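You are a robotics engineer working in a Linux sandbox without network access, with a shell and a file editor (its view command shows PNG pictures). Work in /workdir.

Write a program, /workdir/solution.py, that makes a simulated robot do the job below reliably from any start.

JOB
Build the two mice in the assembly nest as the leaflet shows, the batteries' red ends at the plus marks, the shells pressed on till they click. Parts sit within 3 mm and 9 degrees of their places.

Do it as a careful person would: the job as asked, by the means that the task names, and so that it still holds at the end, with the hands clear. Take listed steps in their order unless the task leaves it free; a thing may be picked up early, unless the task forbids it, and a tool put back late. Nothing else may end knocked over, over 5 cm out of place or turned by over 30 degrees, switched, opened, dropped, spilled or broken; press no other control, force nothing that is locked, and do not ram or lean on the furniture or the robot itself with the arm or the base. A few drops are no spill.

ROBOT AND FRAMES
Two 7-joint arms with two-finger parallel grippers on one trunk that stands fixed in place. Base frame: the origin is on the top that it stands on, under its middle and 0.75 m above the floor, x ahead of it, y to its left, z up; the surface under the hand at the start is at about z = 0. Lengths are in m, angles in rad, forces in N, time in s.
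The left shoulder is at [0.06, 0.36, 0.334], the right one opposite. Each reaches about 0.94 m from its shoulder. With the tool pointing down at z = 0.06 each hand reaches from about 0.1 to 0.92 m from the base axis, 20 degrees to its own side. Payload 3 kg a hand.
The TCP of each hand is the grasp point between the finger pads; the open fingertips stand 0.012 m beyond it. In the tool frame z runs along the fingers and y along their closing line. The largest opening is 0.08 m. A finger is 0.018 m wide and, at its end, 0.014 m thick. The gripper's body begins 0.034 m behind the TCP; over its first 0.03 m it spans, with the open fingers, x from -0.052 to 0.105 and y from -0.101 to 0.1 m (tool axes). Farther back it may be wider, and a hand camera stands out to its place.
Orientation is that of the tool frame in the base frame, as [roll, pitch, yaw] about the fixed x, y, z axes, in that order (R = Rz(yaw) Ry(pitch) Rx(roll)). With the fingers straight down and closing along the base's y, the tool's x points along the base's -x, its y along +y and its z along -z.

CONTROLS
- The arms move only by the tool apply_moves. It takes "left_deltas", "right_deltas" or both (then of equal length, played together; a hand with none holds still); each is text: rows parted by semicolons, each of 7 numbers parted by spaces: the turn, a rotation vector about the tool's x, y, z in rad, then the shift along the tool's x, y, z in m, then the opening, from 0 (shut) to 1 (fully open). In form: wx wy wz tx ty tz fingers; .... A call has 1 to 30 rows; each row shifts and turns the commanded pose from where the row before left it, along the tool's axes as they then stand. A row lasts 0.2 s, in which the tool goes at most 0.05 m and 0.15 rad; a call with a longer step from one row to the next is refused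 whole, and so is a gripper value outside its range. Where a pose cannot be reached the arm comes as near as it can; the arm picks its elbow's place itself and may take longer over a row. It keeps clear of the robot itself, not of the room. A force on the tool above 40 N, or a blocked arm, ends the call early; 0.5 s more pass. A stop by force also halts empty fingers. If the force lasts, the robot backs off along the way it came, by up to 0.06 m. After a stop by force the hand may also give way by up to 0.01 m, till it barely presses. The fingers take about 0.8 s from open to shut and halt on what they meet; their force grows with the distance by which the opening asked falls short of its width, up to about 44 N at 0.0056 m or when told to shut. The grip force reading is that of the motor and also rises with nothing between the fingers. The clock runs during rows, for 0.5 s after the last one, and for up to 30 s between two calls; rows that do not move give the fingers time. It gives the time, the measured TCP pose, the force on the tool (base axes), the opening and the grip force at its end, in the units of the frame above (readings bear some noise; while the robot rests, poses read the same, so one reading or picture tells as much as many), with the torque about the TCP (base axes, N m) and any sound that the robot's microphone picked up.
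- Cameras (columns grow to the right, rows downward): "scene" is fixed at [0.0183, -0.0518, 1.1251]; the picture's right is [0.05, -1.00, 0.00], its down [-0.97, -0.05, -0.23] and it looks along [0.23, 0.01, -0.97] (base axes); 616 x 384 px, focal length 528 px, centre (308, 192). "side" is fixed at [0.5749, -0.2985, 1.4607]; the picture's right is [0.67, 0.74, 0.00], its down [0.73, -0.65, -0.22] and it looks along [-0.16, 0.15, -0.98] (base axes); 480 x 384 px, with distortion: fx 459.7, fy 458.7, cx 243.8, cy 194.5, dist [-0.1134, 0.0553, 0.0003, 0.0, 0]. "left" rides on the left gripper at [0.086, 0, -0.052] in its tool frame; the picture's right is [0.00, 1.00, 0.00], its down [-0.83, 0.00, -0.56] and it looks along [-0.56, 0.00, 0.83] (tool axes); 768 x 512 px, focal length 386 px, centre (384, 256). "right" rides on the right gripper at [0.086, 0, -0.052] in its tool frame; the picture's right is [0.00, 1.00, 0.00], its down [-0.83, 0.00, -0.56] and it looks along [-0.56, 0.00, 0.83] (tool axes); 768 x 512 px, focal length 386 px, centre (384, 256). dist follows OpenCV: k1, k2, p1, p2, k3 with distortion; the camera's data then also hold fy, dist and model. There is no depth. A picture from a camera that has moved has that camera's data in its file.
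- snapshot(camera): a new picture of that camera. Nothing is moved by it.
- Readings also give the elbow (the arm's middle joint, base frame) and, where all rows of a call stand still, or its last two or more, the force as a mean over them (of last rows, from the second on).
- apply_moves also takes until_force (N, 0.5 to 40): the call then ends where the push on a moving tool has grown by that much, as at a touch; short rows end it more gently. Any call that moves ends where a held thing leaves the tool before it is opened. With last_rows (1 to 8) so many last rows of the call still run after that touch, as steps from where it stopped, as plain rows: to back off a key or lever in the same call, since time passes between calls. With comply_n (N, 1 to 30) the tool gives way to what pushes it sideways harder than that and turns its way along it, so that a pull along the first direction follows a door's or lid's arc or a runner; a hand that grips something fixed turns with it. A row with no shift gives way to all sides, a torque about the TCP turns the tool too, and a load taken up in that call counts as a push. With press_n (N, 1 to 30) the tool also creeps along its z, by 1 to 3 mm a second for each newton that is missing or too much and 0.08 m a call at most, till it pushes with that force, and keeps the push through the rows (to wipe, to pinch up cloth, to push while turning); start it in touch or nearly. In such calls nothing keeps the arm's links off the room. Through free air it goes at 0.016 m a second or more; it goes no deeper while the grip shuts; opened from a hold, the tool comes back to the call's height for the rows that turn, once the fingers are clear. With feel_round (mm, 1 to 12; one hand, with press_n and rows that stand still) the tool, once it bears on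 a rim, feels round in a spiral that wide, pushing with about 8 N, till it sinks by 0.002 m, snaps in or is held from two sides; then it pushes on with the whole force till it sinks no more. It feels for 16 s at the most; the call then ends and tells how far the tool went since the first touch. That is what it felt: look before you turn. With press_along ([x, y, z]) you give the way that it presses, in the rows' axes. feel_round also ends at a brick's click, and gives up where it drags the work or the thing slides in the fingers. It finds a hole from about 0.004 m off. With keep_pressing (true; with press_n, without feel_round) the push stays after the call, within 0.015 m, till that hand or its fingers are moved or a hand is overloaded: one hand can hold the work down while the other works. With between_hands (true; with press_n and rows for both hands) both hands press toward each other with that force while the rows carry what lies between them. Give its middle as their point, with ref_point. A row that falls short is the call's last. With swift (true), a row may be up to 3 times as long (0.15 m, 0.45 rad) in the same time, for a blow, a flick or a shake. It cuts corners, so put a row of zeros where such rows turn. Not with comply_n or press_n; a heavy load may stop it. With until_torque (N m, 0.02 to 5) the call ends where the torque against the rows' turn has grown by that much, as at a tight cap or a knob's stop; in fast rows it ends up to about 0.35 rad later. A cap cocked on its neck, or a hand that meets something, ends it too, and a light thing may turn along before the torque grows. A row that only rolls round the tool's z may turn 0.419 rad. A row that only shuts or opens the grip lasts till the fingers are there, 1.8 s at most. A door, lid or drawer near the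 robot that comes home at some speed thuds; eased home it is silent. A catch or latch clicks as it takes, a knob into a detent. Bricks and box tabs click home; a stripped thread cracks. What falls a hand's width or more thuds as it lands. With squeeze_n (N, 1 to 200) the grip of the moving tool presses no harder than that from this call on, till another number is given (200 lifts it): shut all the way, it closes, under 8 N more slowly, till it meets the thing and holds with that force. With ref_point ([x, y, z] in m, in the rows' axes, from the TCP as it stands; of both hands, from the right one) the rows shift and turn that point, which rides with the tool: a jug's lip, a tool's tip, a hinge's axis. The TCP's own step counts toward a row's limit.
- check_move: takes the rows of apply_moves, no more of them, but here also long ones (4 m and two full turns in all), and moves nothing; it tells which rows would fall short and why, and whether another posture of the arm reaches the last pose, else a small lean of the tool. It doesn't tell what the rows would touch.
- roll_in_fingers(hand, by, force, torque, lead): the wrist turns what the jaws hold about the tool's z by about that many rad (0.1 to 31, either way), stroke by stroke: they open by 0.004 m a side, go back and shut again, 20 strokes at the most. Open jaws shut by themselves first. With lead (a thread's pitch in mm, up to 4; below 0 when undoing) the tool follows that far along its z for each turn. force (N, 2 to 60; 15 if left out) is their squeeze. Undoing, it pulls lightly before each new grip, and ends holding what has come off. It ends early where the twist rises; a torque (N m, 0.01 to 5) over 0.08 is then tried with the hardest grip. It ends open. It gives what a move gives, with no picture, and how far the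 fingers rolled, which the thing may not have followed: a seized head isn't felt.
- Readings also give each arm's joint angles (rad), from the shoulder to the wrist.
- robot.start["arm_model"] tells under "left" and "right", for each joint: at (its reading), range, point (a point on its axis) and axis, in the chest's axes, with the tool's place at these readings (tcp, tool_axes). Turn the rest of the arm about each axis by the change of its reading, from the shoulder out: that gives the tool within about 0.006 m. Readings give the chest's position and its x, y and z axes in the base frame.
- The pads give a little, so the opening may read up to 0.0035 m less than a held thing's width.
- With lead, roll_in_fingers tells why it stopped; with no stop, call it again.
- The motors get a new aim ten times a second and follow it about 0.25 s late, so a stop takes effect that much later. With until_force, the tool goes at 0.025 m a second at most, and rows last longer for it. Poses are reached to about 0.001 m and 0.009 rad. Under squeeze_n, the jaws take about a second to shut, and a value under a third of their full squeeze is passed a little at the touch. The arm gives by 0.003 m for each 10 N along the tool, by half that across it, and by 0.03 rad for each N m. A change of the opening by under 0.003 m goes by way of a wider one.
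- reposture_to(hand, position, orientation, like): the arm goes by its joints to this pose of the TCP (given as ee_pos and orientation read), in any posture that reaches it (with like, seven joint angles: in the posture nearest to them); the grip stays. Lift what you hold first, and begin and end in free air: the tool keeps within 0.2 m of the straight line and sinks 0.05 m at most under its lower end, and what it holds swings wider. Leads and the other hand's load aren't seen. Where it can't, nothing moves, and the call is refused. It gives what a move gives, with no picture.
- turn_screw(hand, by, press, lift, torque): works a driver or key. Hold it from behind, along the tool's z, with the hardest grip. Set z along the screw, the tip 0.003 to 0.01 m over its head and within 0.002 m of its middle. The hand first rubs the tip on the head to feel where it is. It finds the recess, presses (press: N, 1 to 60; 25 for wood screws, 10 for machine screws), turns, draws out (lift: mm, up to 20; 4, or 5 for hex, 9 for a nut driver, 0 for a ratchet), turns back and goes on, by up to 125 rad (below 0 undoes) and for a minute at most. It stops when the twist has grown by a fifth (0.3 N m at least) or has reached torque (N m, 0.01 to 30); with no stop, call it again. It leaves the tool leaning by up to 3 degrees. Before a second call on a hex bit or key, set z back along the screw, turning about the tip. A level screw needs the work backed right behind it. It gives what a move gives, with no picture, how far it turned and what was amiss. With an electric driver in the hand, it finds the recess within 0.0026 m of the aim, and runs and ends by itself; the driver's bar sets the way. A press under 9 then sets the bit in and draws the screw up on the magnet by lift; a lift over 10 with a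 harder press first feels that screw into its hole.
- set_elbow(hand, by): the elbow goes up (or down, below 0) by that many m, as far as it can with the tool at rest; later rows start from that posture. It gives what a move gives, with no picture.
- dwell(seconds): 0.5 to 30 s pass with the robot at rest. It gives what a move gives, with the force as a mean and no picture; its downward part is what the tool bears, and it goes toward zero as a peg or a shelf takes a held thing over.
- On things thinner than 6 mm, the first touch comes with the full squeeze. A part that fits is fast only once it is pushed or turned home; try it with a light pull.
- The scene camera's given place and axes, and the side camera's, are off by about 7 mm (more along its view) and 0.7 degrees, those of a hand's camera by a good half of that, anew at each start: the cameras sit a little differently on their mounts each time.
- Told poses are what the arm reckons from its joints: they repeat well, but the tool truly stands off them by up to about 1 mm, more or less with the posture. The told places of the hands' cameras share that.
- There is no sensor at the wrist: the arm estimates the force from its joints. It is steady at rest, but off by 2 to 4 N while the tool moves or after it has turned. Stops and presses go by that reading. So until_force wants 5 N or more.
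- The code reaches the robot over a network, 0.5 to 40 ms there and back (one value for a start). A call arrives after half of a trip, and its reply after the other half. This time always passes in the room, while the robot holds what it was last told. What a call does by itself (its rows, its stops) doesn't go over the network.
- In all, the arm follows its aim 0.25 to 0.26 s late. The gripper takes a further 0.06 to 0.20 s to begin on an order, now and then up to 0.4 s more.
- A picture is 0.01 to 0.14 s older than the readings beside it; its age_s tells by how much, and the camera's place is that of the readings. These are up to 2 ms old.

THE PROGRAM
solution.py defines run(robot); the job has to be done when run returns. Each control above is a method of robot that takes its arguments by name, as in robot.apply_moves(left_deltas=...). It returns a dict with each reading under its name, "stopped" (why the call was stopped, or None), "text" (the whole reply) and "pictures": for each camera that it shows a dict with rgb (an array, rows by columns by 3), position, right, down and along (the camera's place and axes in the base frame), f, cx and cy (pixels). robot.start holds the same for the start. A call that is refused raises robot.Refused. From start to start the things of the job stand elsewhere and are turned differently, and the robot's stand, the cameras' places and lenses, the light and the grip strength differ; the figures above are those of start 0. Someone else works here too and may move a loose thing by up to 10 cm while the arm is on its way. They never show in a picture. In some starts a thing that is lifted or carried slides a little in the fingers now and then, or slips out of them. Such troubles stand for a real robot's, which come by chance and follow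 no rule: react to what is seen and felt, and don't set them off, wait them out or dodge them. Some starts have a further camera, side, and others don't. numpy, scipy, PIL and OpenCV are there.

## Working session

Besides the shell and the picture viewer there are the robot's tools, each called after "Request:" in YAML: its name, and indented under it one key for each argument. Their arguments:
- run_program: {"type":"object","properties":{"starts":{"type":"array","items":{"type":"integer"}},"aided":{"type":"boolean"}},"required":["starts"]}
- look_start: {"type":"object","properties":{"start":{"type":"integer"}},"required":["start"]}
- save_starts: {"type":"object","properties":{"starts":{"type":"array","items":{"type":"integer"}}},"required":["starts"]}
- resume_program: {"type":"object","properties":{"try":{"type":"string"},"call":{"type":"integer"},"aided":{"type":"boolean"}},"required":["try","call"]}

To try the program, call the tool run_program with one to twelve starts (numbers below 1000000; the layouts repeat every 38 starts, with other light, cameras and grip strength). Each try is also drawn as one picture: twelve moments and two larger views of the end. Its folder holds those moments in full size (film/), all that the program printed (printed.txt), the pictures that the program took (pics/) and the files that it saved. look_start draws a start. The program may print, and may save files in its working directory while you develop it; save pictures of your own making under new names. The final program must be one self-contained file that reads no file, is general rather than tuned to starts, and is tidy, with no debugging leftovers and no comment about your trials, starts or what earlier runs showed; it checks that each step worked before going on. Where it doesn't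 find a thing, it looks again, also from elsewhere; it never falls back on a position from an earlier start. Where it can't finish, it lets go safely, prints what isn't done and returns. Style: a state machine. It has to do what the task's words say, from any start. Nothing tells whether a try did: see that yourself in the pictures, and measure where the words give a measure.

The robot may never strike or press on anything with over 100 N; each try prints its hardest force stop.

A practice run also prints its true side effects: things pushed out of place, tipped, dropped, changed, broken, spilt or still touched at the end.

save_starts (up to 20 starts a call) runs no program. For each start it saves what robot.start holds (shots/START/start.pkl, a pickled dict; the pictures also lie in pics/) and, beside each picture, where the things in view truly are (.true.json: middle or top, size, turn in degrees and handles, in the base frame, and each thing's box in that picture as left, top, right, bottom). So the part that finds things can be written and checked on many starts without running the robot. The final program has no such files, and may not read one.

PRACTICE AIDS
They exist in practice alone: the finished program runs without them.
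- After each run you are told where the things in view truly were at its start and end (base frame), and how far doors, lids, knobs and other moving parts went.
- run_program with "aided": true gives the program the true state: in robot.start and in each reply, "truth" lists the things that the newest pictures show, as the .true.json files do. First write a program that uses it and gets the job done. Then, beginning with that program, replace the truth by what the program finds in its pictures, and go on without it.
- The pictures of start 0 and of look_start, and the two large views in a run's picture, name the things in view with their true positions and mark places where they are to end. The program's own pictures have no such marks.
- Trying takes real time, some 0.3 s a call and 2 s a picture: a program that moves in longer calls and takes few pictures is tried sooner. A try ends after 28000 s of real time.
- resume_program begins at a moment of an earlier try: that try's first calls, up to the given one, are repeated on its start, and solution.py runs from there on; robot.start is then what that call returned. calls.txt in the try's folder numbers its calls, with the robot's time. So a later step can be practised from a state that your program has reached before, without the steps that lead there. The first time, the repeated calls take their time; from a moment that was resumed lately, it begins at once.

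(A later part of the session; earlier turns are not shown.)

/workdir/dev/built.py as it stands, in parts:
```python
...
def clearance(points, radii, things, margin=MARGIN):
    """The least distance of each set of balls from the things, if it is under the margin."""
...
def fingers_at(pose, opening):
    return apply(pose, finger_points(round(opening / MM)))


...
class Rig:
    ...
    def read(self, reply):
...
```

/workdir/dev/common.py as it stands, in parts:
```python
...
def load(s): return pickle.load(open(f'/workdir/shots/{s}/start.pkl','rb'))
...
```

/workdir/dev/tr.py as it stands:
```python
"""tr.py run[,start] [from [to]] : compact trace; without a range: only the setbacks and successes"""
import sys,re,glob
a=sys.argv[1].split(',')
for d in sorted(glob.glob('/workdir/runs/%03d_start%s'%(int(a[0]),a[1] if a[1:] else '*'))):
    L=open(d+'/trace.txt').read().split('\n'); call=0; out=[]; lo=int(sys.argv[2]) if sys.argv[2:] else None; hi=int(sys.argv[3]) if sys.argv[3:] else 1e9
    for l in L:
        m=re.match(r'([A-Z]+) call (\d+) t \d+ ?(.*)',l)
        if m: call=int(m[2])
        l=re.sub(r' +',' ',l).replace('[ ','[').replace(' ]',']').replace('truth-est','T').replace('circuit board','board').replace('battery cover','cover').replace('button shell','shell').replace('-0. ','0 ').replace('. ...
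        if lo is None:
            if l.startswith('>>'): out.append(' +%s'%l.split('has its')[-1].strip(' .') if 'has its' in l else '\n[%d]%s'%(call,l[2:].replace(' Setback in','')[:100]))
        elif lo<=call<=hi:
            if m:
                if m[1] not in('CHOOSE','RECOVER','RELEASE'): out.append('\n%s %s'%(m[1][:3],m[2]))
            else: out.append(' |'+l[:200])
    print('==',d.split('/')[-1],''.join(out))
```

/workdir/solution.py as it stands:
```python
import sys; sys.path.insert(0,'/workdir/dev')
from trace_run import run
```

Request:
run_program:
  starts: [2046,2084,2044,2035,2024,2047,2038,2015,2032,2041,2050,2026]

```text
start 2046: the program ran to its end; ended at 1102 s after 620 calls; force stops 0; side effects: none; picture: runs/038_start2046/film.png
truly, at the start (base frame, m): white mouse base middle [0.167, -0.104, 0.008], turned 127.0 degrees; circuit board middle [0.237, -0.053, 0.009], turned 43.0 degrees; scroll wheel middle [0.153, 0.117, 0.026], turned -109.0 degrees; red-tipped battery middle [0.101, 0.164, 0.005], turned -130.0 degrees; small receiver middle [0.458, -0.195, 0.009], turned 146.0 degrees; blue mouse base middle [0.468, -0.466, 0.008], turned -167.0 degrees; circuit board middle [0.361, -0.169, 0.019], turned -19.0 degrees; scroll wheel middle [0.34, -0.279, 0.026], turned -82.0 degrees; red-tipped battery middle [0.214, -0.438, 0.005], turned 166.0 degrees; small receiver middle [0.235, -0.311, 0.009], turned -139.0 degrees; white button shell middle [0.479, 0.276, 0.015], turned 89.0 degrees; white battery cover middle [0.465, 0.378, 0.015], turned -170.0 degrees; blue button shell middle [0.539, -0.291, 0.015], turned -98.0 degrees; blue battery cover middle [0.106, -0.229, 0.015], turned -93.0 degrees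; leaflet middle [0.602, -0.024, 0.133], turned -95.0 degrees; parts holder middle [0.34, -0.279, 0.014], turned -82.0 degrees
truly, at the end (base frame, m): white mouse base middle [0.366, -0.005, 0.028], turned -90.0 degrees; circuit board middle [0.386, -0.116, 0.039], turned -91.0 degrees; scroll wheel middle [0.393, -0.006, 0.045], turned -89.0 degrees; red-tipped battery middle [0.35, -0.005, 0.033], turned -90.0 degrees; blue mouse base middle [0.366, -0.115, 0.028], turned -90.0 degrees; circuit board middle [0.385, -0.006, 0.039], turned -90.0 degrees; scroll wheel middle [0.394, -0.116, 0.045], turned -90.0 degrees; red-tipped battery middle [0.35, -0.115, 0.033], turned -91.0 degrees; white button shell middle [0.393, -0.005, 0.042], turned -90.0 degrees; white battery cover middle [0.339, -0.005, 0.042], turned -90.0 degrees; blue button shell middle [0.393, -0.115, 0.043], turned -90.0 degrees; blue battery cover middle [0.34, -0.115, 0.042], turned -91.0 degrees
[620] Both mice are built. | real 1637s wait 1294s

start 2084: the program ran to its end; ended at 1081 s after 600 calls; force stops 0; side effects: none; picture: runs/038_start2084/film.png
truly, at the start (base frame, m): white mouse base middle [0.167, -0.104, 0.008], turned 127.0 degrees; circuit board middle [0.237, -0.053, 0.009], turned 43.0 degrees; scroll wheel middle [0.153, 0.117, 0.026], turned -109.0 degrees; red-tipped battery middle [0.101, 0.164, 0.005], turned -130.0 degrees; small receiver middle [0.458, -0.195, 0.009], turned 146.0 degrees; blue mouse base middle [0.468, -0.466, 0.008], turned -167.0 degrees; circuit board middle [0.361, -0.169, 0.019], turned -19.0 degrees; scroll wheel middle [0.34, -0.279, 0.026], turned -82.0 degrees; red-tipped battery middle [0.214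, -0.438, 0.005], turned 166.0 degrees; small receiver middle [0.235, -0.311, 0.009], turned -139.0 degrees; white button shell middle [0.479, 0.276, 0.015], turned 89.0 degrees; white battery cover middle [0.465, 0.378, 0.015], turned -170.0 degrees; blue button shell middle [0.539, -0.291, 0.015], turned -98.0 degrees; blue battery cover middle [0.106, -0.229, 0.015], turned -93.0 degrees; leaflet middle [0.602, -0.024, 0.133], turned -95.0 degrees; parts holder middle [0.34, -0.279, 0.014], turned -82.0 degrees
truly, at the end (base frame, m): white mouse base middle [0.366, -0.006, 0.028], turned -88.0 degrees; circuit board middle [0.385, -0.115, 0.039], turned -89.0 degrees; scroll wheel middle [0.394, -0.004, 0.045], turned -89.0 degrees; red-tipped battery middle [0.351, -0.007, 0.033], turned -88.0 degrees; blue mouse base middle [0.365, -0.116, 0.028], turned -90.0 degrees; circuit board middle [0.386, -0.005, 0.039], turned -88.0 degrees; scroll wheel middle [0.393, -0.115, 0.045], turned -90.0 degrees; red-tipped battery middle [0.349, -0.116, 0.033], turned -90.0 degrees; small receiver middle [0.332, -0.007, 0.037], turned -88.0 degrees; white button shell middle [0.393, -0.005, 0.042], turned -88.0 degrees; white battery cover middle [0.34, -0.007, 0.042], turned -88.0 degrees; blue button shell middle [0.392, -0.116, 0.042], turned -89.0 degrees; blue battery cover middle [0.339, -0.116, 0.042], turned -90.0 degrees
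[600] Both mice are built. | real 1666s wait 1321s

start 2044: the program ran to its end; ended at 898 s after 524 calls; force stops 0; side effects: none; picture: runs/038_start2044/film.png
truly, at the start (base frame, m): white mouse base middle [0.356, 0.16, 0.008], turned -93.0 degrees; circuit board middle [0.41, 0.174, 0.014], turned -59.0 degrees; scroll wheel middle [0.232, 0.245, 0.026], turned -96.0 degrees; red-tipped battery middle [0.173, 0.05, 0.005], turned 178.0 degrees; blue mouse base middle [0.22, -0.469, 0.008], turned -66.0 degrees; circuit board middle [0.418, -0.112, 0.009], turned 166.0 degrees; scroll wheel middle [0.224, -0.265, 0.026], turned -116.0 degrees; red-tipped battery middle [0.15, -0.066, 0.005], turned -132.0 degrees; white button shell middle [0.361, 0.3, 0.015], turned -71.0 degrees; white battery cover middle [0.322, 0.398, 0.015], turned 128.0 degrees; blue button shell middle [0.535, -0.383, 0.015], turned -134.0 degrees; blue battery cover middle [0.389, -0.221, 0.015], turned -129.0 degrees; leaflet middle [0.552, -0.006, 0.133], turned -88.0 degrees
truly, at the end (base frame, m): white mouse base middle [0.316, 0.045, 0.028], turned -91.0 degrees; circuit board middle [0.335, 0.045, 0.039], turned -90.0 degrees; scroll wheel middle [0.343, 0.045, 0.045], turned -90.0 degrees; red-tipped battery middle [0.3, 0.045, 0.033], turned -90.0 degrees; blue mouse base middle [0.316, -0.064, 0.028], turned -91.0 degrees; circuit board middle [0.336, -0.065, 0.039], turned -91.0 degrees; scroll wheel middle [0.344, -0.065, 0.045], turned -90.0 degrees; red-tipped battery middle [0.3, -0.064, 0.033], turned -91.0 degrees; white button shell middle [0.343, 0.045, 0.042], turned -91.0 degrees; white battery cover middle [0.289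, 0.045, 0.042], turned -90.0 degrees; blue button shell middle [0.343, -0.065, 0.042], turned -91.0 degrees; blue battery cover middle [0.29, -0.064, 0.042], turned -91.0 degrees
[524] Both mice are built. | real 1403s wait 1107s

start 2035: the program ran to its end; ended at 855 s after 492 calls; force stops 0; side effects: none; picture: runs/038_start2035/film.png
truly, at the start (base frame, m): white mouse base middle [0.222, 0.007, 0.008], turned 180.0 degrees; circuit board middle [0.387, 0.481, 0.009], turned -68.0 degrees; scroll wheel middle [0.207, 0.213, 0.026], turned -105.0 degrees; red-tipped battery middle [0.57, 0.529, 0.005], turned 47.0 degrees; small receiver middle [0.225, 0.392, 0.009], turned 40.0 degrees; blue mouse base middle [0.391, -0.108, 0.008], turned -87.0 degrees; circuit board middle [0.467, -0.007, 0.013], turned -127.0 degrees; scroll wheel middle [0.271, -0.174, 0.026], turned -93.0 degrees; red-tipped battery middle [0.159, -0.298, 0.005], turned 47.0 degrees; small receiver middle [0.266, -0.293, 0.009], turned 99.0 degrees; white button shell middle [0.365, 0.248, 0.015], turned 162.0 degrees; white battery cover middle [0.358, 0.369, 0.015], turned 168.0 degrees; blue button shell middle [0.5, -0.172, 0.015], turned -68.0 degrees; blue battery cover middle [0.403, -0.338, 0.015], turned 100.0 degrees; leaflet middle [0.619, 0.09, 0.133], turned -90.0 degrees; parts holder middle [0.271, -0.174, 0.014], turned -93.0 degrees
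truly, at the end (base frame, m): white mouse base middle [0.365, 0.146, 0.028], turned -90.0 degrees; circuit board middle [0.384, 0.146, 0.039], turned -89.0 degrees; scroll wheel middle [0.391, 0.146, 0.045], turned -89.0 degrees; red-tipped battery middle [0.349, 0.035, 0.033], turned -91.0 degrees; blue mouse base middle [0.365, 0.035, 0.028], turned -91.0 degrees; circuit board middle [0.385, 0.034, 0.039], turned -93.0 degrees; scroll wheel middle [0.393, 0.034, 0.045], turned -92.0 degrees; red-tipped battery middle [0.348, 0.146, 0.033], turned -90.0 degrees; small receiver middle [0.33, 0.035, 0.037], turned -91.0 degrees; white button shell middle [0.392, 0.146, 0.042], turned -91.0 degrees; white battery cover middle [0.338, 0.146, 0.042], turned -90.0 degrees; blue button shell middle [0.392, 0.034, 0.042], turned -92.0 degrees; blue battery cover middle [0.339, 0.036, 0.042], turned -92.0 degrees
[492] Both mice are built. | real 1300s wait 1014s

start 2024: the program ran to its end; ended at 1236 s after 622 calls; force stops 0; side effects: none; picture: runs/038_start2024/film.png
truly, at the start (base frame, m): white mouse base middle [0.4, 0.258, 0.008], turned -86.0 degrees; circuit board middle [0.196, 0.297, 0.009], turned 148.0 degrees; scroll wheel middle [0.28, 0.285, 0.026], turned -90.0 degrees; red-tipped battery middle [0.172, 0.022, 0.005], turned 38.0 degrees; small receiver middle [0.486, 0.169, 0.009], turned -128.0 degrees; blue mouse base middle [0.363, -0.108, 0.008], turned 97.0 degrees; circuit board middle [0.508, -0.24, 0.009], turned 102.0 degrees; scroll wheel middle [0.184, -0.126, 0.026], turned -117.0 degrees; red-tipped battery middle [0.174, -0.327, 0.005], turned 103.0 degrees; small receiver middle [0.223, 0.042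, 0.009], turned 19.0 degrees; white button shell middle [0.397, 0.432, 0.015], turned -132.0 degrees; white battery cover middle [0.562, 0.354, 0.015], turned 40.0 degrees; blue button shell middle [0.423, -0.306, 0.015], turned -178.0 degrees; blue battery cover middle [0.253, -0.313, 0.015], turned -158.0 degrees; leaflet middle [0.617, 0.038, 0.133], turned -92.0 degrees; parts holder middle [0.28, 0.285, 0.014], turned -90.0 degrees
truly, at the end (base frame, m): white mouse base middle [0.365, 0.095, 0.028], turned -88.0 degrees; circuit board middle [0.384, 0.096, 0.039], turned -88.0 degrees; scroll wheel middle [0.392, 0.096, 0.045], turned -88.0 degrees; red-tipped battery middle [0.35, -0.015, 0.033], turned -90.0 degrees; blue mouse base middle [0.365, -0.015, 0.028], turned -90.0 degrees; circuit board middle [0.385, -0.015, 0.039], turned -90.0 degrees; scroll wheel middle [0.393, -0.015, 0.045], turned -90.0 degrees; red-tipped battery middle [0.349, 0.094, 0.033], turned -89.0 degrees; white button shell middle [0.392, 0.096, 0.042], turned -88.0 degrees; white battery cover middle [0.338, 0.094, 0.042], turned -89.0 degrees; blue button shell middle [0.393, -0.015, 0.042], turned -90.0 degrees; blue battery cover middle [0.339, -0.015, 0.042], turned -90.0 degrees
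[113] Setback in ALIGN: the blue base has shifted in the fingers
[196] Setback in ALIGN: the left arm was stopped: stopped (left hand): the held thing left the tool; the commanded p
[217] Setback in LOWER: the circuit board has left the fingers
[395] Setback in GRASP: the battery doesn't show where it lay
[401] Setback in EXAMINE: the battery seems to lie elsewhere
[525] Setback in ALIGN: the blue button shell has shifted in the fingers
[622] Both mice are built. | real 2110s wait 1496s

start 2047: the program ran to its end; ended at 550 s after 235 calls; force stops 1, the hardest at 40 N; side effects: none; picture: runs/038_start2047/film.png
truly, at the start (base frame, m): white mouse base middle [0.223, 0.554, 0.008], turned 174.0 degrees; circuit board middle [0.178, 0.399, 0.009], turned 65.0 degrees; scroll wheel middle [0.28, 0.385, 0.026], turned -90.0 degrees; red-tipped battery middle [0.187, 0.236, 0.005], turned 69.0 degrees; small receiver middle [0.603, 0.413, 0.009], turned -53.0 degrees; blue mouse base middle [0.516, -0.228, 0.008], turned -153.0 degrees; circuit board middle [0.139, -0.091, 0.009], turned -70.0 degrees; scroll wheel middle [0.215, -0.103, 0.026], turned -77.0 degrees; red-tipped battery middle [0.444, 0.036, 0.013], turned 88.0 degrees; white button shell middle [0.258, 0.176, 0.015], turned -86.0 degrees; white battery cover middle [0.422, 0.532, 0.015], turned 144.0 degrees; blue button shell middle [0.346, -0.027, 0.015], turned -53.0 degrees; blue battery cover middle [0.384, -0.144, 0.015], turned 68.0 degrees; leaflet middle [0.586, 0.135, 0.133], turned -86.0 degrees; parts holder middle [0.28, 0.385, 0.014], turned -90.0 degrees; parts holder middle [0.215, -0.103, 0.014], turned -77.0 degrees
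truly, at the end (base frame, m): white mouse base middle [0.365, 0.195, 0.028], turned -90.0 degrees; circuit board middle [0.174, 0.398, 0.009], turned 67.0 degrees; scroll wheel middle [0.28, 0.385, 0.026], turned -90.0 degrees; red-tipped battery middle [0.187, 0.236, 0.005], turned 69.0 degrees; blue mouse base middle [0.366, 0.085, 0.028], turned -90.0 degrees; circuit board middle [0.386, 0.085, 0.039], turned -90.0 degrees; red-tipped battery middle [0.2, 0.057, 0.005], turned 135.0 degrees; small receiver middle [0.377, -0.316, 0.009], turned 68.0 degrees; white button shell middle [0.258, 0.176, 0.015], turned -86.0 degrees; white battery cover middle [0.422, 0.532, 0.015], turned 144.0 degrees; blue button shell middle [0.346, -0.027, 0.015], turned -53.0 degrees; blue battery cover middle [0.384, -0.144, 0.015], turned 68.0 degrees
[170] Setback in EXAMINE: the circuit board seems to lie elsewhere
[190] Setback in PLAN: there is no way to grip the circuit board
[193] Setback in PLAN: there is no way to grip the circuit board
[196] Setback in PLAN: there is no way to grip the circuit board
[199] Setback in PLAN: there is no way to grip the circuit board
[232] Setback in PLAN: there is no way to grip the circuit board
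[235] Not built in: the white mouse's circuit board, the white mouse's wheel, the blue mouse's wheel, the white mous | real 1031s wait 499s

start 2038: the program ran to its end; ended at 834 s after 481 calls; force stops 0; side effects: none; picture: runs/038_start2038/film.png
truly, at the start (base frame, m): white mouse base middle [0.38, 0.306, 0.008], turned 61.0 degrees; circuit board middle [0.322, 0.291, 0.013], turned 169.0 degrees; scroll wheel middle [0.23, 0.335, 0.026], turned -90.0 degrees; red-tipped battery middle [0.015, 0.2, 0.005], turned 91.0 degrees; small receiver middle [0.264, 0.454, 0.009], turned 119.0 degrees; blue mouse base middle [0.375, -0.094, 0.008], turned 122.0 degrees; circuit board middle [0.315, -0.141, 0.012], turned 4.0 degrees; scroll wheel middle [0.231, -0.124, 0.026], turned -83.0 degrees; red-tipped battery middle [0.14, -0.06, 0.005], turned 152.0 degrees; small receiver middle [0.383, -0.251, 0.009], turned 162.0 degrees; white button shell middle [0.197, 0.085, 0.015], turned -55.0 degrees; white battery cover middle [0.467, 0.468, 0.015], turned -7.0 degrees; blue button shell middle [0.416, -0.194, 0.015], turned 7.0 degrees; blue battery cover middle [0.269, -0.292, 0.015], turned -140.0 degrees; leaflet middle [0.56, 0.083, 0.133], turned -89.0 degrees; parts holder middle [0.23, 0.335, 0.014], turned -90.0 degrees
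truly, at the end (base frame, m): white mouse base middle [0.315, 0.145, 0.028], turned -90.0 degrees; circuit board middle [0.334, 0.145, 0.039], turned -90.0 degrees; scroll wheel middle [0.342, 0.145, 0.045], turned -89.0 degrees; red-tipped battery middle [0.299, 0.145, 0.033], turned -90.0 degrees; small receiver middle [0.28, 0.145, 0.037], turned 89.0 degrees; blue mouse base middle [0.313, 0.036, 0.028], turned -89.0 degrees; circuit board middle [0.333, 0.036, 0.039], turned -89.0 degrees; scroll wheel middle [0.34, 0.037, 0.045], turned -90.0 degrees; red-tipped battery middle [0.297, 0.035, 0.033], turned -89.0 degrees; small receiver middle [0.278, 0.036, 0.037], turned -89.0 degrees; white button shell middle [0.342, 0.145, 0.042], turned -90.0 degrees; white battery cover middle [0.289, 0.145, 0.042], turned -91.0 degrees; blue button shell middle [0.341, 0.036, 0.042], turned -89.0 degrees; blue battery cover middle [0.287, 0.035, 0.042], turned -90.0 degrees
[273] Setback in LOWER: the battery came to rest +2.1 mm off its height
[379] Setback in LOWER: the blue button shell came to rest +4.5 mm off its height
[481] Both mice are built. | real 1270s wait 989s

start 2015: the program ran to its end; ended at 946 s after 545 calls; force stops 0; side effects: none; picture: runs/038_start2015/film.png
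truly, at the start (base frame, m): white mouse base middle [0.431, 0.248, 0.008], turned -75.0 degrees; circuit board middle [0.25, 0.345, 0.022], turned 163.0 degrees; scroll wheel middle [0.228, 0.265, 0.026], turned -116.0 degrees; red-tipped battery middle [0.507, 0.361, 0.005], turned -24.0 degrees; small receiver middle [0.312, 0.501, 0.009], turned 120.0 degrees; blue mouse base middle [0.224, -0.009, 0.008], turned 68.0 degrees; circuit board middle [0.269, 0.004, 0.021], turned 64.0 degrees; scroll wheel middle [0.408, -0.213, 0.026], turned -92.0 degrees; red-tipped battery middle [0.499, -0.358, 0.005], turned -83.0 degrees; small receiver middle [0.476, 0.143, 0.009], turned 114.0 degrees; white button shell middle [0.407, 0.359, 0.015], turned -83.0 degrees; white battery cover middle [0.37, 0.492, 0.015], turned -102.0 degrees; blue button shell middle [0.559, -0.181, 0.015], turned -60.0 degrees; blue battery cover middle [0.142, -0.207, 0.015], turned 171.0 degrees; leaflet middle [0.619, 0.09, 0.133], turned -90.0 degrees; parts holder middle [0.408, -0.213, 0.014], turned -92.0 degrees
truly, at the end (base frame, m): white mouse base middle [0.366, 0.145, 0.028], turned -90.0 degrees; circuit board middle [0.386, 0.144, 0.039], turned -90.0 degrees; scroll wheel middle [0.394, 0.145, 0.045], turned -90.0 degrees; red-tipped battery middle [0.35, 0.145, 0.033], turned -90.0 degrees; small receiver middle [0.331, 0.145, 0.037], turned 90.0 degrees; blue mouse base middle [0.366, 0.035, 0.028], turned -90.0 degrees; circuit board middle [0.385, 0.036, 0.039], turned -90.0 degrees; scroll wheel middle [0.394, 0.035, 0.045], turned -90.0 degrees; red-tipped battery middle [0.35, 0.035, 0.033], turned -90.0 degrees; small receiver middle [0.33, 0.035, 0.037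], turned 90.0 degrees; white button shell middle [0.394, 0.145, 0.042], turned -91.0 degrees; white battery cover middle [0.34, 0.145, 0.042], turned -90.0 degrees; blue button shell middle [0.393, 0.035, 0.042], turned -90.0 degrees; blue battery cover middle [0.339, 0.035, 0.042], turned -90.0 degrees
[104] Setback in GRASP: the white base doesn't show where it lay
[111] Setback in EXAMINE: the white base seems to lie elsewhere
[285] Setback in LOWER: the battery came to rest +2.0 mm off its height
[545] Both mice are built. | real 1471s wait 1150s

start 2032: the program ran to its end; ended at 915 s after 518 calls; force stops 0; side effects: none; picture: runs/038_start2032/film.png
truly, at the start (base frame, m): white mouse base middle [0.392, 0.23, 0.008], turned -84.0 degrees; circuit board middle [0.481, 0.335, 0.009], turned -91.0 degrees; scroll wheel middle [0.28, 0.285, 0.026], turned -90.0 degrees; red-tipped battery middle [0.366, 0.027, 0.013], turned -141.0 degrees; small receiver middle [0.215, 0.1, 0.009], turned 113.0 degrees; blue mouse base middle [0.409, -0.127, 0.008], turned -83.0 degrees; circuit board middle [0.335, -0.361, 0.009], turned -128.0 degrees; scroll wheel middle [0.267, -0.187, 0.026], turned -97.0 degrees; red-tipped battery middle [0.163, -0.184, 0.005], turned 134.0 degrees; small receiver middle [0.238, -0.053, 0.009], turned -53.0 degrees; white button shell middle [0.526, 0.413, 0.015], turned -98.0 degrees; white battery cover middle [0.184, 0.336, 0.015], turned -100.0 degrees; blue button shell middle [0.43, -0.247, 0.015], turned -145.0 degrees; blue battery cover middle [0.592, -0.344, 0.015], turned -22.0 degrees; leaflet middle [0.592, 0.019, 0.133], turned -89.0 degrees; parts holder middle [0.267, -0.187,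 0.014], turned -97.0 degrees
truly, at the end (base frame, m): white mouse base middle [0.366, 0.096, 0.028], turned -91.0 degrees; circuit board middle [0.385, 0.096, 0.039], turned -91.0 degrees; scroll wheel middle [0.393, 0.096, 0.045], turned -92.0 degrees; red-tipped battery middle [0.35, -0.014, 0.033], turned -91.0 degrees; small receiver middle [0.33, 0.097, 0.037], turned 89.0 degrees; blue mouse base middle [0.365, -0.014, 0.028], turned -91.0 degrees; circuit board middle [0.384, -0.014, 0.039], turned -91.0 degrees; scroll wheel middle [0.392, -0.014, 0.045], turned -92.0 degrees; red-tipped battery middle [0.35, 0.096, 0.033], turned -90.0 degrees; small receiver middle [0.33, -0.014, 0.037], turned 90.0 degrees; white button shell middle [0.393, 0.095, 0.042], turned -91.0 degrees; white battery cover middle [0.339, 0.096, 0.042], turned -91.0 degrees; blue button shell middle [0.392, -0.014, 0.042], turned -91.0 degrees; blue battery cover middle [0.339, -0.014, 0.042], turned -91.0 degrees
[362] Setback in ALIGN: the white button shell has shifted in the fingers
[518] Both mice are built. | real 1363s wait 1084s

start 2041: the program ran to its end; ended at 1012 s after 590 calls; force stops 0; side effects: none; picture: runs/038_start2041/film.png
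truly, at the start (base frame, m): white mouse base middle [0.351, 0.259, 0.008], turned -117.0 degrees; circuit board middle [0.441, 0.49, 0.009], turned 26.0 degrees; red-tipped battery middle [0.3, 0.14, 0.013], turned -128.0 degrees; small receiver middle [0.476, 0.37, 0.009], turned 163.0 degrees; blue mouse base middle [0.189, 0.039, 0.008], turned 131.0 degrees; circuit board middle [0.345, 0.042, 0.017], turned -131.0 degrees; red-tipped battery middle [0.268, -0.095, 0.005], turned -47.0 degrees; white button shell middle [0.54, 0.336, 0.015], turned -52.0 degrees; white battery cover middle [0.348, 0.437, 0.015], turned 107.0 degrees; blue button shell middle [0.425, -0.313, 0.015], turned -72.0 degrees; blue battery cover middle [0.189, -0.288, 0.015], turned -91.0 degrees; leaflet middle [0.586, 0.032, 0.133], turned -91.0 degrees
truly, at the end (base frame, m): white mouse base middle [0.366, 0.094, 0.028], turned -89.0 degrees; circuit board middle [0.385, 0.095, 0.039], turned -89.0 degrees; scroll wheel middle [0.393, 0.096, 0.045], turned -89.0 degrees; red-tipped battery middle [0.35, 0.094, 0.033], turned -89.0 degrees; blue mouse base middle [0.366, -0.016, 0.028], turned -89.0 degrees; circuit board middle [0.386, -0.015, 0.039], turned -88.0 degrees; scroll wheel middle [0.394, -0.015, 0.045], turned -89.0 degrees; red-tipped battery middle [0.351, -0.016, 0.033], turned -89.0 degrees; white button shell middle [0.393, 0.095, 0.042], turned -89.0 degrees; white battery cover middle [0.34, 0.094, 0.042], turned -89.0 degrees; blue button shell middle [0.394, -0.015, 0.041], turned -88.0 degrees; blue battery cover middle [0.34, -0.016, 0.042], turned -90.0 degrees
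[207] Setback in GRASP: the right arm was stopped: it fell short
[220] Setback in GRASP: the right arm was stopped: it fell short
[246] Setback in GRASP: the battery doesn't show where it lay
[249] Setback in EXAMINE: the battery seems to lie elsewhere
[590] Both mice are built. | real 1578s wait 1260s

start 2050: the program ran to its end; ended at 951 s after 515 calls; force stops 0; side effects: none; picture: runs/038_start2050/film.png
truly, at the start (base frame, m): white mouse base middle [0.582, 0.29, 0.008], turned 119.0 degrees; circuit board middle [0.377, 0.223, 0.009], turned 22.0 degrees; red-tipped battery middle [0.205, -0.031, 0.005], turned 85.0 degrees; blue mouse base middle [0.382, -0.22, 0.008], turned 51.0 degrees; circuit board middle [0.375, -0.325, 0.009], turned -176.0 degrees; scroll wheel middle [0.218, -0.301, 0.026], turned -63.0 degrees; red-tipped battery middle [0.21, -0.449, 0.005], turned -141.0 degrees; white button shell middle [0.399, 0.1, 0.015], turned -119.0 degrees; white battery cover middle [0.132, 0.107, 0.015], turned 100.0 degrees; blue button shell middle [0.462, -0.421, 0.015], turned -56.0 degrees; blue battery cover middle [0.233, -0.126, 0.015], turned -177.0 degrees; leaflet middle [0.613, -0.036, 0.133], turned -88.0 degrees; parts holder middle [0.286, 0.142, 0.014], turned -84.0 degrees; parts holder middle [0.218, -0.301, 0.014], turned -63.0 degrees
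truly, at the end (base frame, m): white mouse base middle [0.365, -0.004, 0.028], turned -92.0 degrees; circuit board middle [0.385, -0.005, 0.039], turned -92.0 degrees; scroll wheel middle [0.392, -0.006, 0.045], turned -91.0 degrees; red-tipped battery middle [0.35, -0.004, 0.033], turned -92.0 degrees; small receiver middle [0.33, -0.004, 0.037], turned 88.0 degrees; blue mouse base middle [0.365, -0.115, 0.028], turned -89.0 degrees; circuit board middle [0.385, -0.114, 0.039], turned -89.0 degrees; scroll wheel middle [0.392, -0.114, 0.045], turned -89.0 degrees; red-tipped battery middle [0.348, -0.116, 0.033], turned -89.0 degrees; white button shell middle [0.393, -0.005, 0.042], turned -91.0 degrees; white battery cover middle [0.339, -0.004, 0.042], turned -91.0 degrees; blue button shell middle [0.392, -0.115, 0.042], turned -89.0 degrees; blue battery cover middle [0.339, -0.115, 0.042], turned -90.0 degrees
[90] Setback in GRASP: the circuit board doesn't show where it lay
[97] Setback in EXAMINE: the circuit board seems to lie elsewhere
[216] Setback in ALIGN: the right arm was stopped: stopped (right hand): the held thing left the tool; the commanded
[240] Setback in LOWER: the battery came to rest +2.1 mm off its height
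[403] Setback in GRASP: the left arm was stopped: stopped in row 6 (left hand): the held thing left the tool; the co
[515] Both mice are built. | real 1526s wait 1077s

start 2026: the program ran to its end; ended at 1173 s after 559 calls; force stops 0; side effects: none; picture: runs/038_start2026/film.png
truly, at the start (base frame, m): white mouse base middle [0.412, 0.213, 0.008], turned -94.0 degrees; circuit board middle [0.146, 0.202, 0.015], turned -116.0 degrees; red-tipped battery middle [0.337, 0.048, 0.013], turned 107.0 degrees; blue mouse base middle [0.303, -0.189, 0.008], turned -105.0 degrees; circuit board middle [0.086, -0.101, 0.016], turned 49.0 degrees; red-tipped battery middle [0.305, -0.278, 0.005], turned 51.0 degrees; white button shell middle [0.411, 0.323, 0.015], turned -115.0 degrees; white battery cover middle [0.395, 0.426, 0.015], turned 69.0 degrees; blue button shell middle [0.429, -0.24, 0.015], turned -75.0 degrees; blue battery cover middle [0.453, -0.347, 0.015], turned 76.0 degrees; leaflet middle [0.6, -0.023, 0.133], turned -84.0 degrees
truly, at the end (base frame, m): white mouse base middle [0.366, 0.095, 0.028], turned -90.0 degrees; circuit board middle [0.385, 0.095, 0.039], turned -90.0 degrees; scroll wheel middle [0.393, 0.095, 0.045], turned -90.0 degrees; red-tipped battery middle [0.35, 0.094, 0.033], turned -90.0 degrees; blue mouse base middle [0.366, -0.014, 0.028], turned -92.0 degrees; circuit board middle [0.386, -0.015, 0.039], turned -92.0 degrees; scroll wheel middle [0.394, -0.016, 0.045], turned -91.0 degrees; red-tipped battery middle [0.35, -0.014, 0.033], turned -93.0 degrees; white button shell middle [0.393, 0.095, 0.042], turned -90.0 degrees; white battery cover middle [0.34, 0.095, 0.042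], turned -90.0 degrees; blue button shell middle [0.394, -0.015, 0.043], turned -93.0 degrees; blue battery cover middle [0.34, -0.013, 0.042], turned -92.0 degrees
[160] Setback in EXAMINE: what seemed to be a circuit board doesn't look like one from close by
[164] Setback in EXAMINE: what seemed to be a circuit board doesn't look like one from close by
[277] Setback in LOWER: the battery came to rest +2.2 mm off its height
[559] Both mice are built. | real 2026s wait 1353s
```

```bash
cd /workdir/dev; cp plain_038.py ../solution.py; grep -c CENTRE ../runs/038*/trace.txt | cut -d_ -f2 | tr '\n' ' '; python tr.py 38,2047 135 205 | cut -c1-300; grep -l "shove" ../runs/0*_start{33,71,109,413,1021}/trace.txt 2>/dev/null; ls -d ../runs/*_start{33,71,109,413,1021} 2>/dev/null; ls ../runs/038_start2047/pics | grep png | tail -22 | tr '\n' ' '
```

```text
start2015/trace.txt:1 start2024/trace.txt:2 start2026/trace.txt:1 start2032/trace.txt:2 start2035/trace.txt:2 start2038/trace.txt:1 start2041/trace.txt:2 start2044/trace.txt:2 start2046/trace.txt:2 start2047/trace.txt:0 start2050/trace.txt:1 start2084/trace.txt:2 == 038_start2047 
INS 136 | grip [-0.3 0 0.3] [-0.2 -0.4 -0.1] moved 0.7 score 0.67 w 14.1 pic 28  | put blue cost 0.2 [392.1 85.7 53.5] [0.7 0.2 0 2.6 0 0.4 -2.4]
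ALI 137 | grip [-0.2 0 0.2] [0 0 -0] moved 0.3 score 0.67 w 14.1 pic 29  | refit blue base [0.8 -0.6 -0.9 -0.1 -0.1 0.3] 0.60 pic 29 
LOW 140 | lowered [0.4 0.3 0.4 0 0.1 0.1] []
CHE 144 | refit blue base [0.3 -0.2 -0.2 -0.1 0.2 -0.1] 0.71 pic 30  | refit board [0 -0.1 -0.4 0.1 0.2 -0.1] 0.70 pic 30  |>> The blue mouse has its board.
EXA 147 | found board 1.37 pic 31
PLA 152 | shove left [-32.5 56.3 0] [209.9 383 17.6] [-0.2 -0.3 -0.9] 0.0
SHO 152
EXA 163 | found board 1.39 pic 32 |>> Setback in EXAMINE: the board seems to lie elsewhere
EXA 171 | found board 1.37 pic 33
PLA 173 | shove left [11.3 -64 0] [188.7 431.4 17.6] [-0.3 0.2 -0.9] 0.0
SHO 173
EXA 185 | found holder 0.97; board 1.39; wheel 1.11 pic 34
PLA 190 |>> Setback in PLAN: there is no way to grip the board
EXA 191 | found board 1.36 pic 35
PLA 193 |>> Setback in PLAN: there is no way to grip the board
EXA 194 | found board 1.36 pic 36
PLA 196 |>> Setback in PLAN: there is no way to grip the board
EXA 197 | found board 1.38 pic 37
PLA 199 |>> Setback in PLAN: there is no way to grip the board
EXA 200 | found board 1.35 pic 38
PLA 202 |>> Setback in PLAN: there is no way to grip the board
EXA 203 | found board 1.36 pic 39
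PLA 205 |>> Setback in PLAN: there is no way to grip the board
../runs/028_start33/trace.txt
../runs/029_start71/trace.txt
../runs/034_start413/trace.txt
../runs/005_start33
../runs/017_start33
../runs/026_start33
../runs/028_start33
../runs/029_start71
../runs/034_start413
159_left.png 165_left.png 168_left.png 176_left.png 182_left.png 202_left.png 205_left.png 224_left.png 228_left.png 231_left.png 235_left.png 238_left.png 242_left.png 245_left.png 249_left.png 252_left.png 256_left.png 259_left.png 263_left.png 266_left.png 270_left.png 273_left.png 
```

```bash
cd /workdir; python - <<'E'
import cv2,numpy as np,glob
f=sorted(glob.glob('runs/038_start2047/pics/*t.png'))
f=[k for k in f if '000_' not in k]
sel=f[-19:-13]
ims=[]
for k in sel:
    im=cv2.resize(cv2.imread(k),None,fx=.6,fy=.6); cv2.putText(im,k[-13:],(5,20),0,.6,(0,255,255),1); ims.append(im)
cv2.imwrite('v/b.png',np.vstack([np.hstack(ims[i:i+3]) for i in (0,3)]))
E
```

```text
(no output)
```

View /workdir/v/b.png

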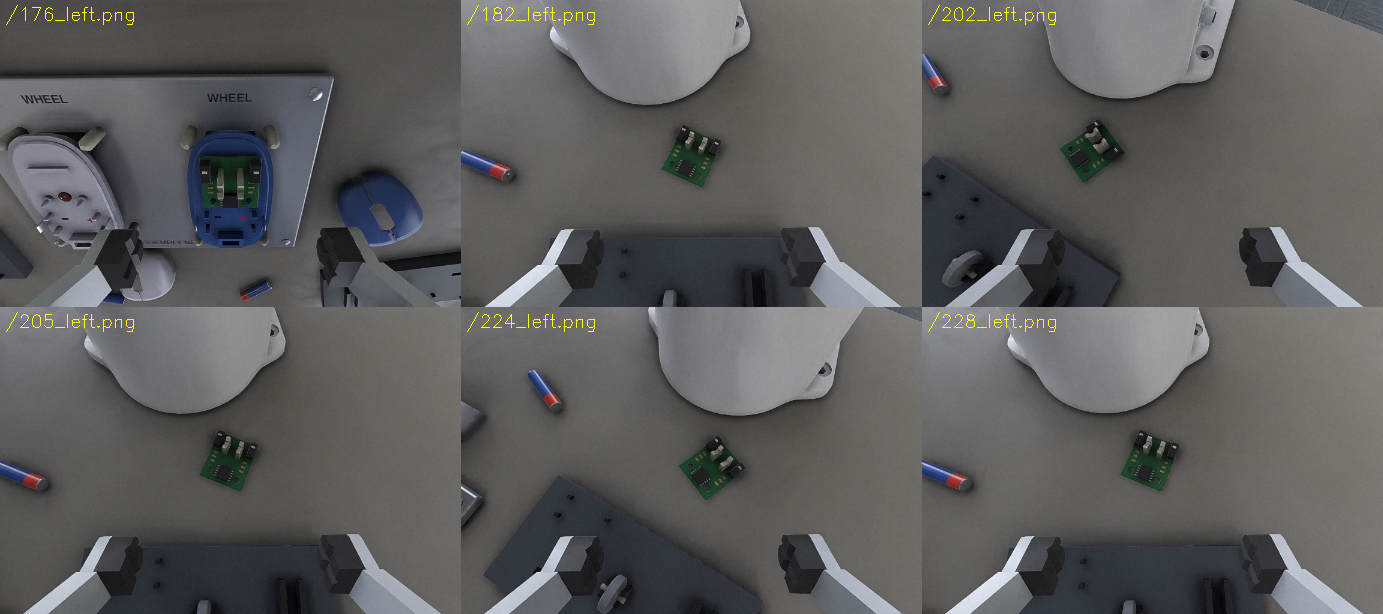

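```bash
cd /workdir/dev; grep -h -A4 "shove left\|shove right" ../runs/028_start33/trace.txt ../runs/029_start71/trace.txt ../runs/034_start413/trace.txt | cut -c1-170 | head -40; cat > q8.py <<'E'
import pickle,numpy as np,built as S,sys
np.set_printoptions(suppress=True,linewidth=200,precision=2)
start,calls=pickle.load(open('../runs/038_start2047/rec.pkl','rb'))
class Rb: pass
rb=Rb(); rb.start=start; rig=S.Rig(rb); sp=rig.space
F=pickle.load(open('../runs/038_start2047/fits.pkl','rb'))
for f in F:
    if f[2]=='circuit board' and f[0] in(31,32,33,34,35): print(f[0],f[4][:3,3]*1e3,np.degrees(np.arctan2(f[4][1,0],f[4][0,0])))
print([a.shoulder for a in rig.arms])
for i in list(range(152,163))+list(range(173,185)):
    k,kw,q=calls[i]
    if k=='snapshot': continue
    if isinstance(q,str): print(i+1,k,'REFUSED',np.array(kw['position'])*1e3,q); continue
    n='left' if kw.get('hand')=='left' or 'left_deltas' in kw else 'right'
    rig.read(q); arm=rig.arms[n=='right']; fp=S.fingers_at(arm.pose,arm.width)
    print(i+1,k[:5],n,(arm.pose[:3,3]*1e3).round(),'z',arm.pose[:3,2],'x',arm.pose[:3,0],'w%.0f'%(arm.width*1e3),'low %.1f'%(fp[:,2].min()*1e3),'fing %.0f'%(S.clearance(fp,0,sp.berths,.1)*1e3),'F',np.array(q[n+'_force']),(q['stopped'] or '')[:70],[l[:130] for l in q['text'].split('\n') if 'reach' in l])
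E
python q8.py | cut -c1-330
```

```text
   shove left [-32.5  56.3   0. ] [208.  382.4  17.8] [-0.1 -0.4 -0.9] 0.0
SHOVE call 156 t 417 circuit board
EXAMINE call 168 t 443 circuit board
   found holder 1.00; circuit board 1.41 pic 34
PLAN call 173 t 455 circuit board
   shove left [-11.3  64.    0. ] [175.7 427.3  17.9] [-0.6 -0.3 -0.7] 0.0
SHOVE call 173 t 458 circuit board
   REFUSED reposture_to left [176. 427.  90.] it found no way there; nothing moved
>> Setback in SHOVE: the fingers met something beside the circuit board
RECOVER call 183 t 479 circuit board
--
   shove left [-11.3  64.    0. ] [175.9 427.3  17.9] [-0.6 -0.3 -0.7] 0.0
SHOVE call 190 t 499 circuit board
   REFUSED reposture_to left [176. 427.  90.] it found no way there; nothing moved
>> Setback in SHOVE: the fingers met something beside the circuit board
RECOVER call 199 t 515 circuit board
--
   shove left [-11.3  64.    0. ] [175.9 427.1  17.9] [-0.6 -0.3 -0.7] 0.0
SHOVE call 205 t 535 circuit board
   REFUSED reposture_to left [188. 446.  94.] it found no way there; nothing moved
   REFUSED reposture_to left [176. 427.  90.] it found no way there; nothing moved
>> Setback in SHOVE: the fingers met something beside the circuit board
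--
   shove left [-11.3  64.    0. ] [175.9 427.3  17.9] [-0.6 -0.3 -0.7] 0.0
SHOVE call 222 t 571 circuit board
   REFUSED reposture_to left [176. 427.  90.] it found no way there; nothing moved
>> Setback in SHOVE: the fingers met something beside the circuit board
RECOVER call 230 t 585 circuit board
--
   shove left [-11.3  64.    0. ] [175.8 427.5  17.9] [-0.6 -0.3 -0.7] 0.0
SHOVE call 239 t 606 circuit board
   REFUSED reposture_to left [176. 428.  90.] it found no way there; nothing moved
>> Setback in SHOVE: the fingers met something beside the circuit board
RECOVER call 247 t 620 circuit board
--
   shove left [-11.3  64.    0. ] [175.9 427.3  17.9] [-0.6 -0.3 -0.7] 0.0
SHOVE call 253 t 642 circuit board
   REFUSED reposture_to left [176. 427.  90.] it found no way there; nothing moved
>> Setback in SHOVE: the fingers met something beside the circuit board
RECOVER call 261 t 655 circuit board
31 [178.1  398.64   0.03] 155.6181161552787
32 [174.78 400.46  -0.03] 157.71999349304522
33 [174.62 400.1   -0.06] 157.72003476176874
34 [175.01 397.77   0.02] 157.45235596286338
35 [174.43 397.51  -0.  ] 157.37672345043714
[array([0.06, 0.36, 0.33]), array([ 0.06, -0.36,  0.33])]
153 apply left [247. 398.  84.] z [-0.78 -0.01 -0.62] x [-0.62 -0.    0.78] w80 low 71.5 fing 74 F [-3.3  0.6  3.8]  []
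154 apply left [247. 398.  84.] z [-0.78 -0.01 -0.62] x [-0.62 -0.    0.78] w0 low 71.4 fing 76 F [-3.5  0.5  3.6]  []
155 repos left [384. 489. 103.] z [-0.42  0.35 -0.84] x [-0.75  0.38  0.54] w0 low 88.4 fing 100 F [-2.3 -0.2  2.7]  []
156 repos left [507. 543. 168.] z [ 0.06  0.54 -0.84] x [-0.51  0.74  0.44] w0 low 151.0 fing 100 F [-1.3 -0.4  0.7]  []
157 repos left [473. 631. 222.] z [ 0.46  0.38 -0.8 ] x [-0.03  0.91  0.41] w0 low 203.7 fing 100 F [ 0.9 -1.7  0.9]  []
158 repos left [209. 383.  90.] z [-0.16 -0.3  -0.94] x [ 0.97  0.11 -0.2 ] w0 low 73.6 fing 41 F [ 0.2  0.  -1.4]  []
159 apply left [210. 383.  47.] z [-0.16 -0.3  -0.94] x [ 0.97  0.11 -0.2 ] w0 low 30.8 fing 41 F [-0.7  0.7  1.4]  []
160 apply left [209. 382.  18.] z [-0.16 -0.3  -0.94] x [ 0.97  0.11 -0.2 ] w0 low 1.3 fing 44 F [ 1.6 -1.4 -0.4]  []
161 apply left [177. 440.  18.] z [-0.16 -0.3  -0.94] x [ 0.97  0.11 -0.2 ] w0 low 1.6 fing 29 F [-1.5  1.4 -0.2]  []
162 apply left [179. 437.  18.] z [-0.16 -0.3  -0.94] x [ 0.97  0.11 -0.2 ] w0 low 1.3 fing 30 F [ 0.8 -2.   0.2]  []
163 apply left [179. 436.  84.] z [-0.16 -0.3  -0.94] x [ 0.97  0.11 -0.2 ] w0 low 67.3 fing 27 F [ 1.9 -0.7 -0.2]  []
174 apply left [245. 401.  84.] z [-0.78 -0.01 -0.62] x [-0.62 -0.    0.78] w80 low 71.5 fing 72 F [-2.4 -1.2  4.1]  []
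175 apply left [245. 401.  84.] z [-0.78 -0.01 -0.62] x [-0.62 -0.    0.78] w0 low 71.6 fing 74 F [-2.7 -0.8  4.3]  []
176 repos left [372. 357. 142.] z [-0.38 -0.5  -0.78] x [-0.46 -0.62  0.63] w0 low 129.1 fing 100 F [-4.1 -1.4  6.3]  []
177 repos left [509. 359. 270.] z [ 0.25 -0.76 -0.6 ] x [ 0.05 -0.61  0.79] w0 low 255.5 fing 100 F [-4.   0.6  6. ]  []
178 repos left [426. 399. 238.] z [ 0.64 -0.28 -0.72] x [-0.2  -0.96  0.19] w0 low 219.2 fing 100 F [-2.3 -0.2  5.4]  []
179 repos left [342. 457. 133.] z [ 0.35  0.09 -0.93] x [ 0.79 -0.57  0.25] w0 low 116.8 fing 100 F [-3.5 -0.9  4.7]  []
180 repos left [189. 432.  90.] z [-0.28  0.19 -0.94] x [ 0.9   0.39 -0.19] w0 low 73.8 fing 36 F [-1.8 -1.4  5.4]  []
181 apply left [188. 432.  48.] z [-0.29  0.19 -0.94] x [ 0.9   0.39 -0.2 ] w0 low 31.4 fing 36 F [-0.2 -0.2  0. ]  []
182 apply left [188. 432.  18.] z [-0.29  0.19 -0.94] x [ 0.9   0.39 -0.2 ] w0 low 1.7 fing 38 F [-0.2  0.3  0.9]  []
183 apply left [192. 406.  19.] z [-0.29  0.18 -0.94] x [ 0.9   0.39 -0.2 ] w0 low 2.8 fing 32 F [0.9 0.6 0.5]  ["left hand out of reach, approached as far as the arm can: row 8 (row 8: the arm would meet the robot's body; short by 0.004 m and "]
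184 apply left [192. 410.  19.] z [-0.29  0.18 -0.94] x [ 0.9   0.39 -0.2 ] w0 low 2.4 fing 33 F [-0.8 -2.2  1. ]  []
185 apply left [192. 410.  83.] z [-0.29  0.18 -0.94] x [ 0.9   0.39 -0.2 ] w0 low 66.6 fing 31 F [-0.1 -0.4 -1.1]  []
```

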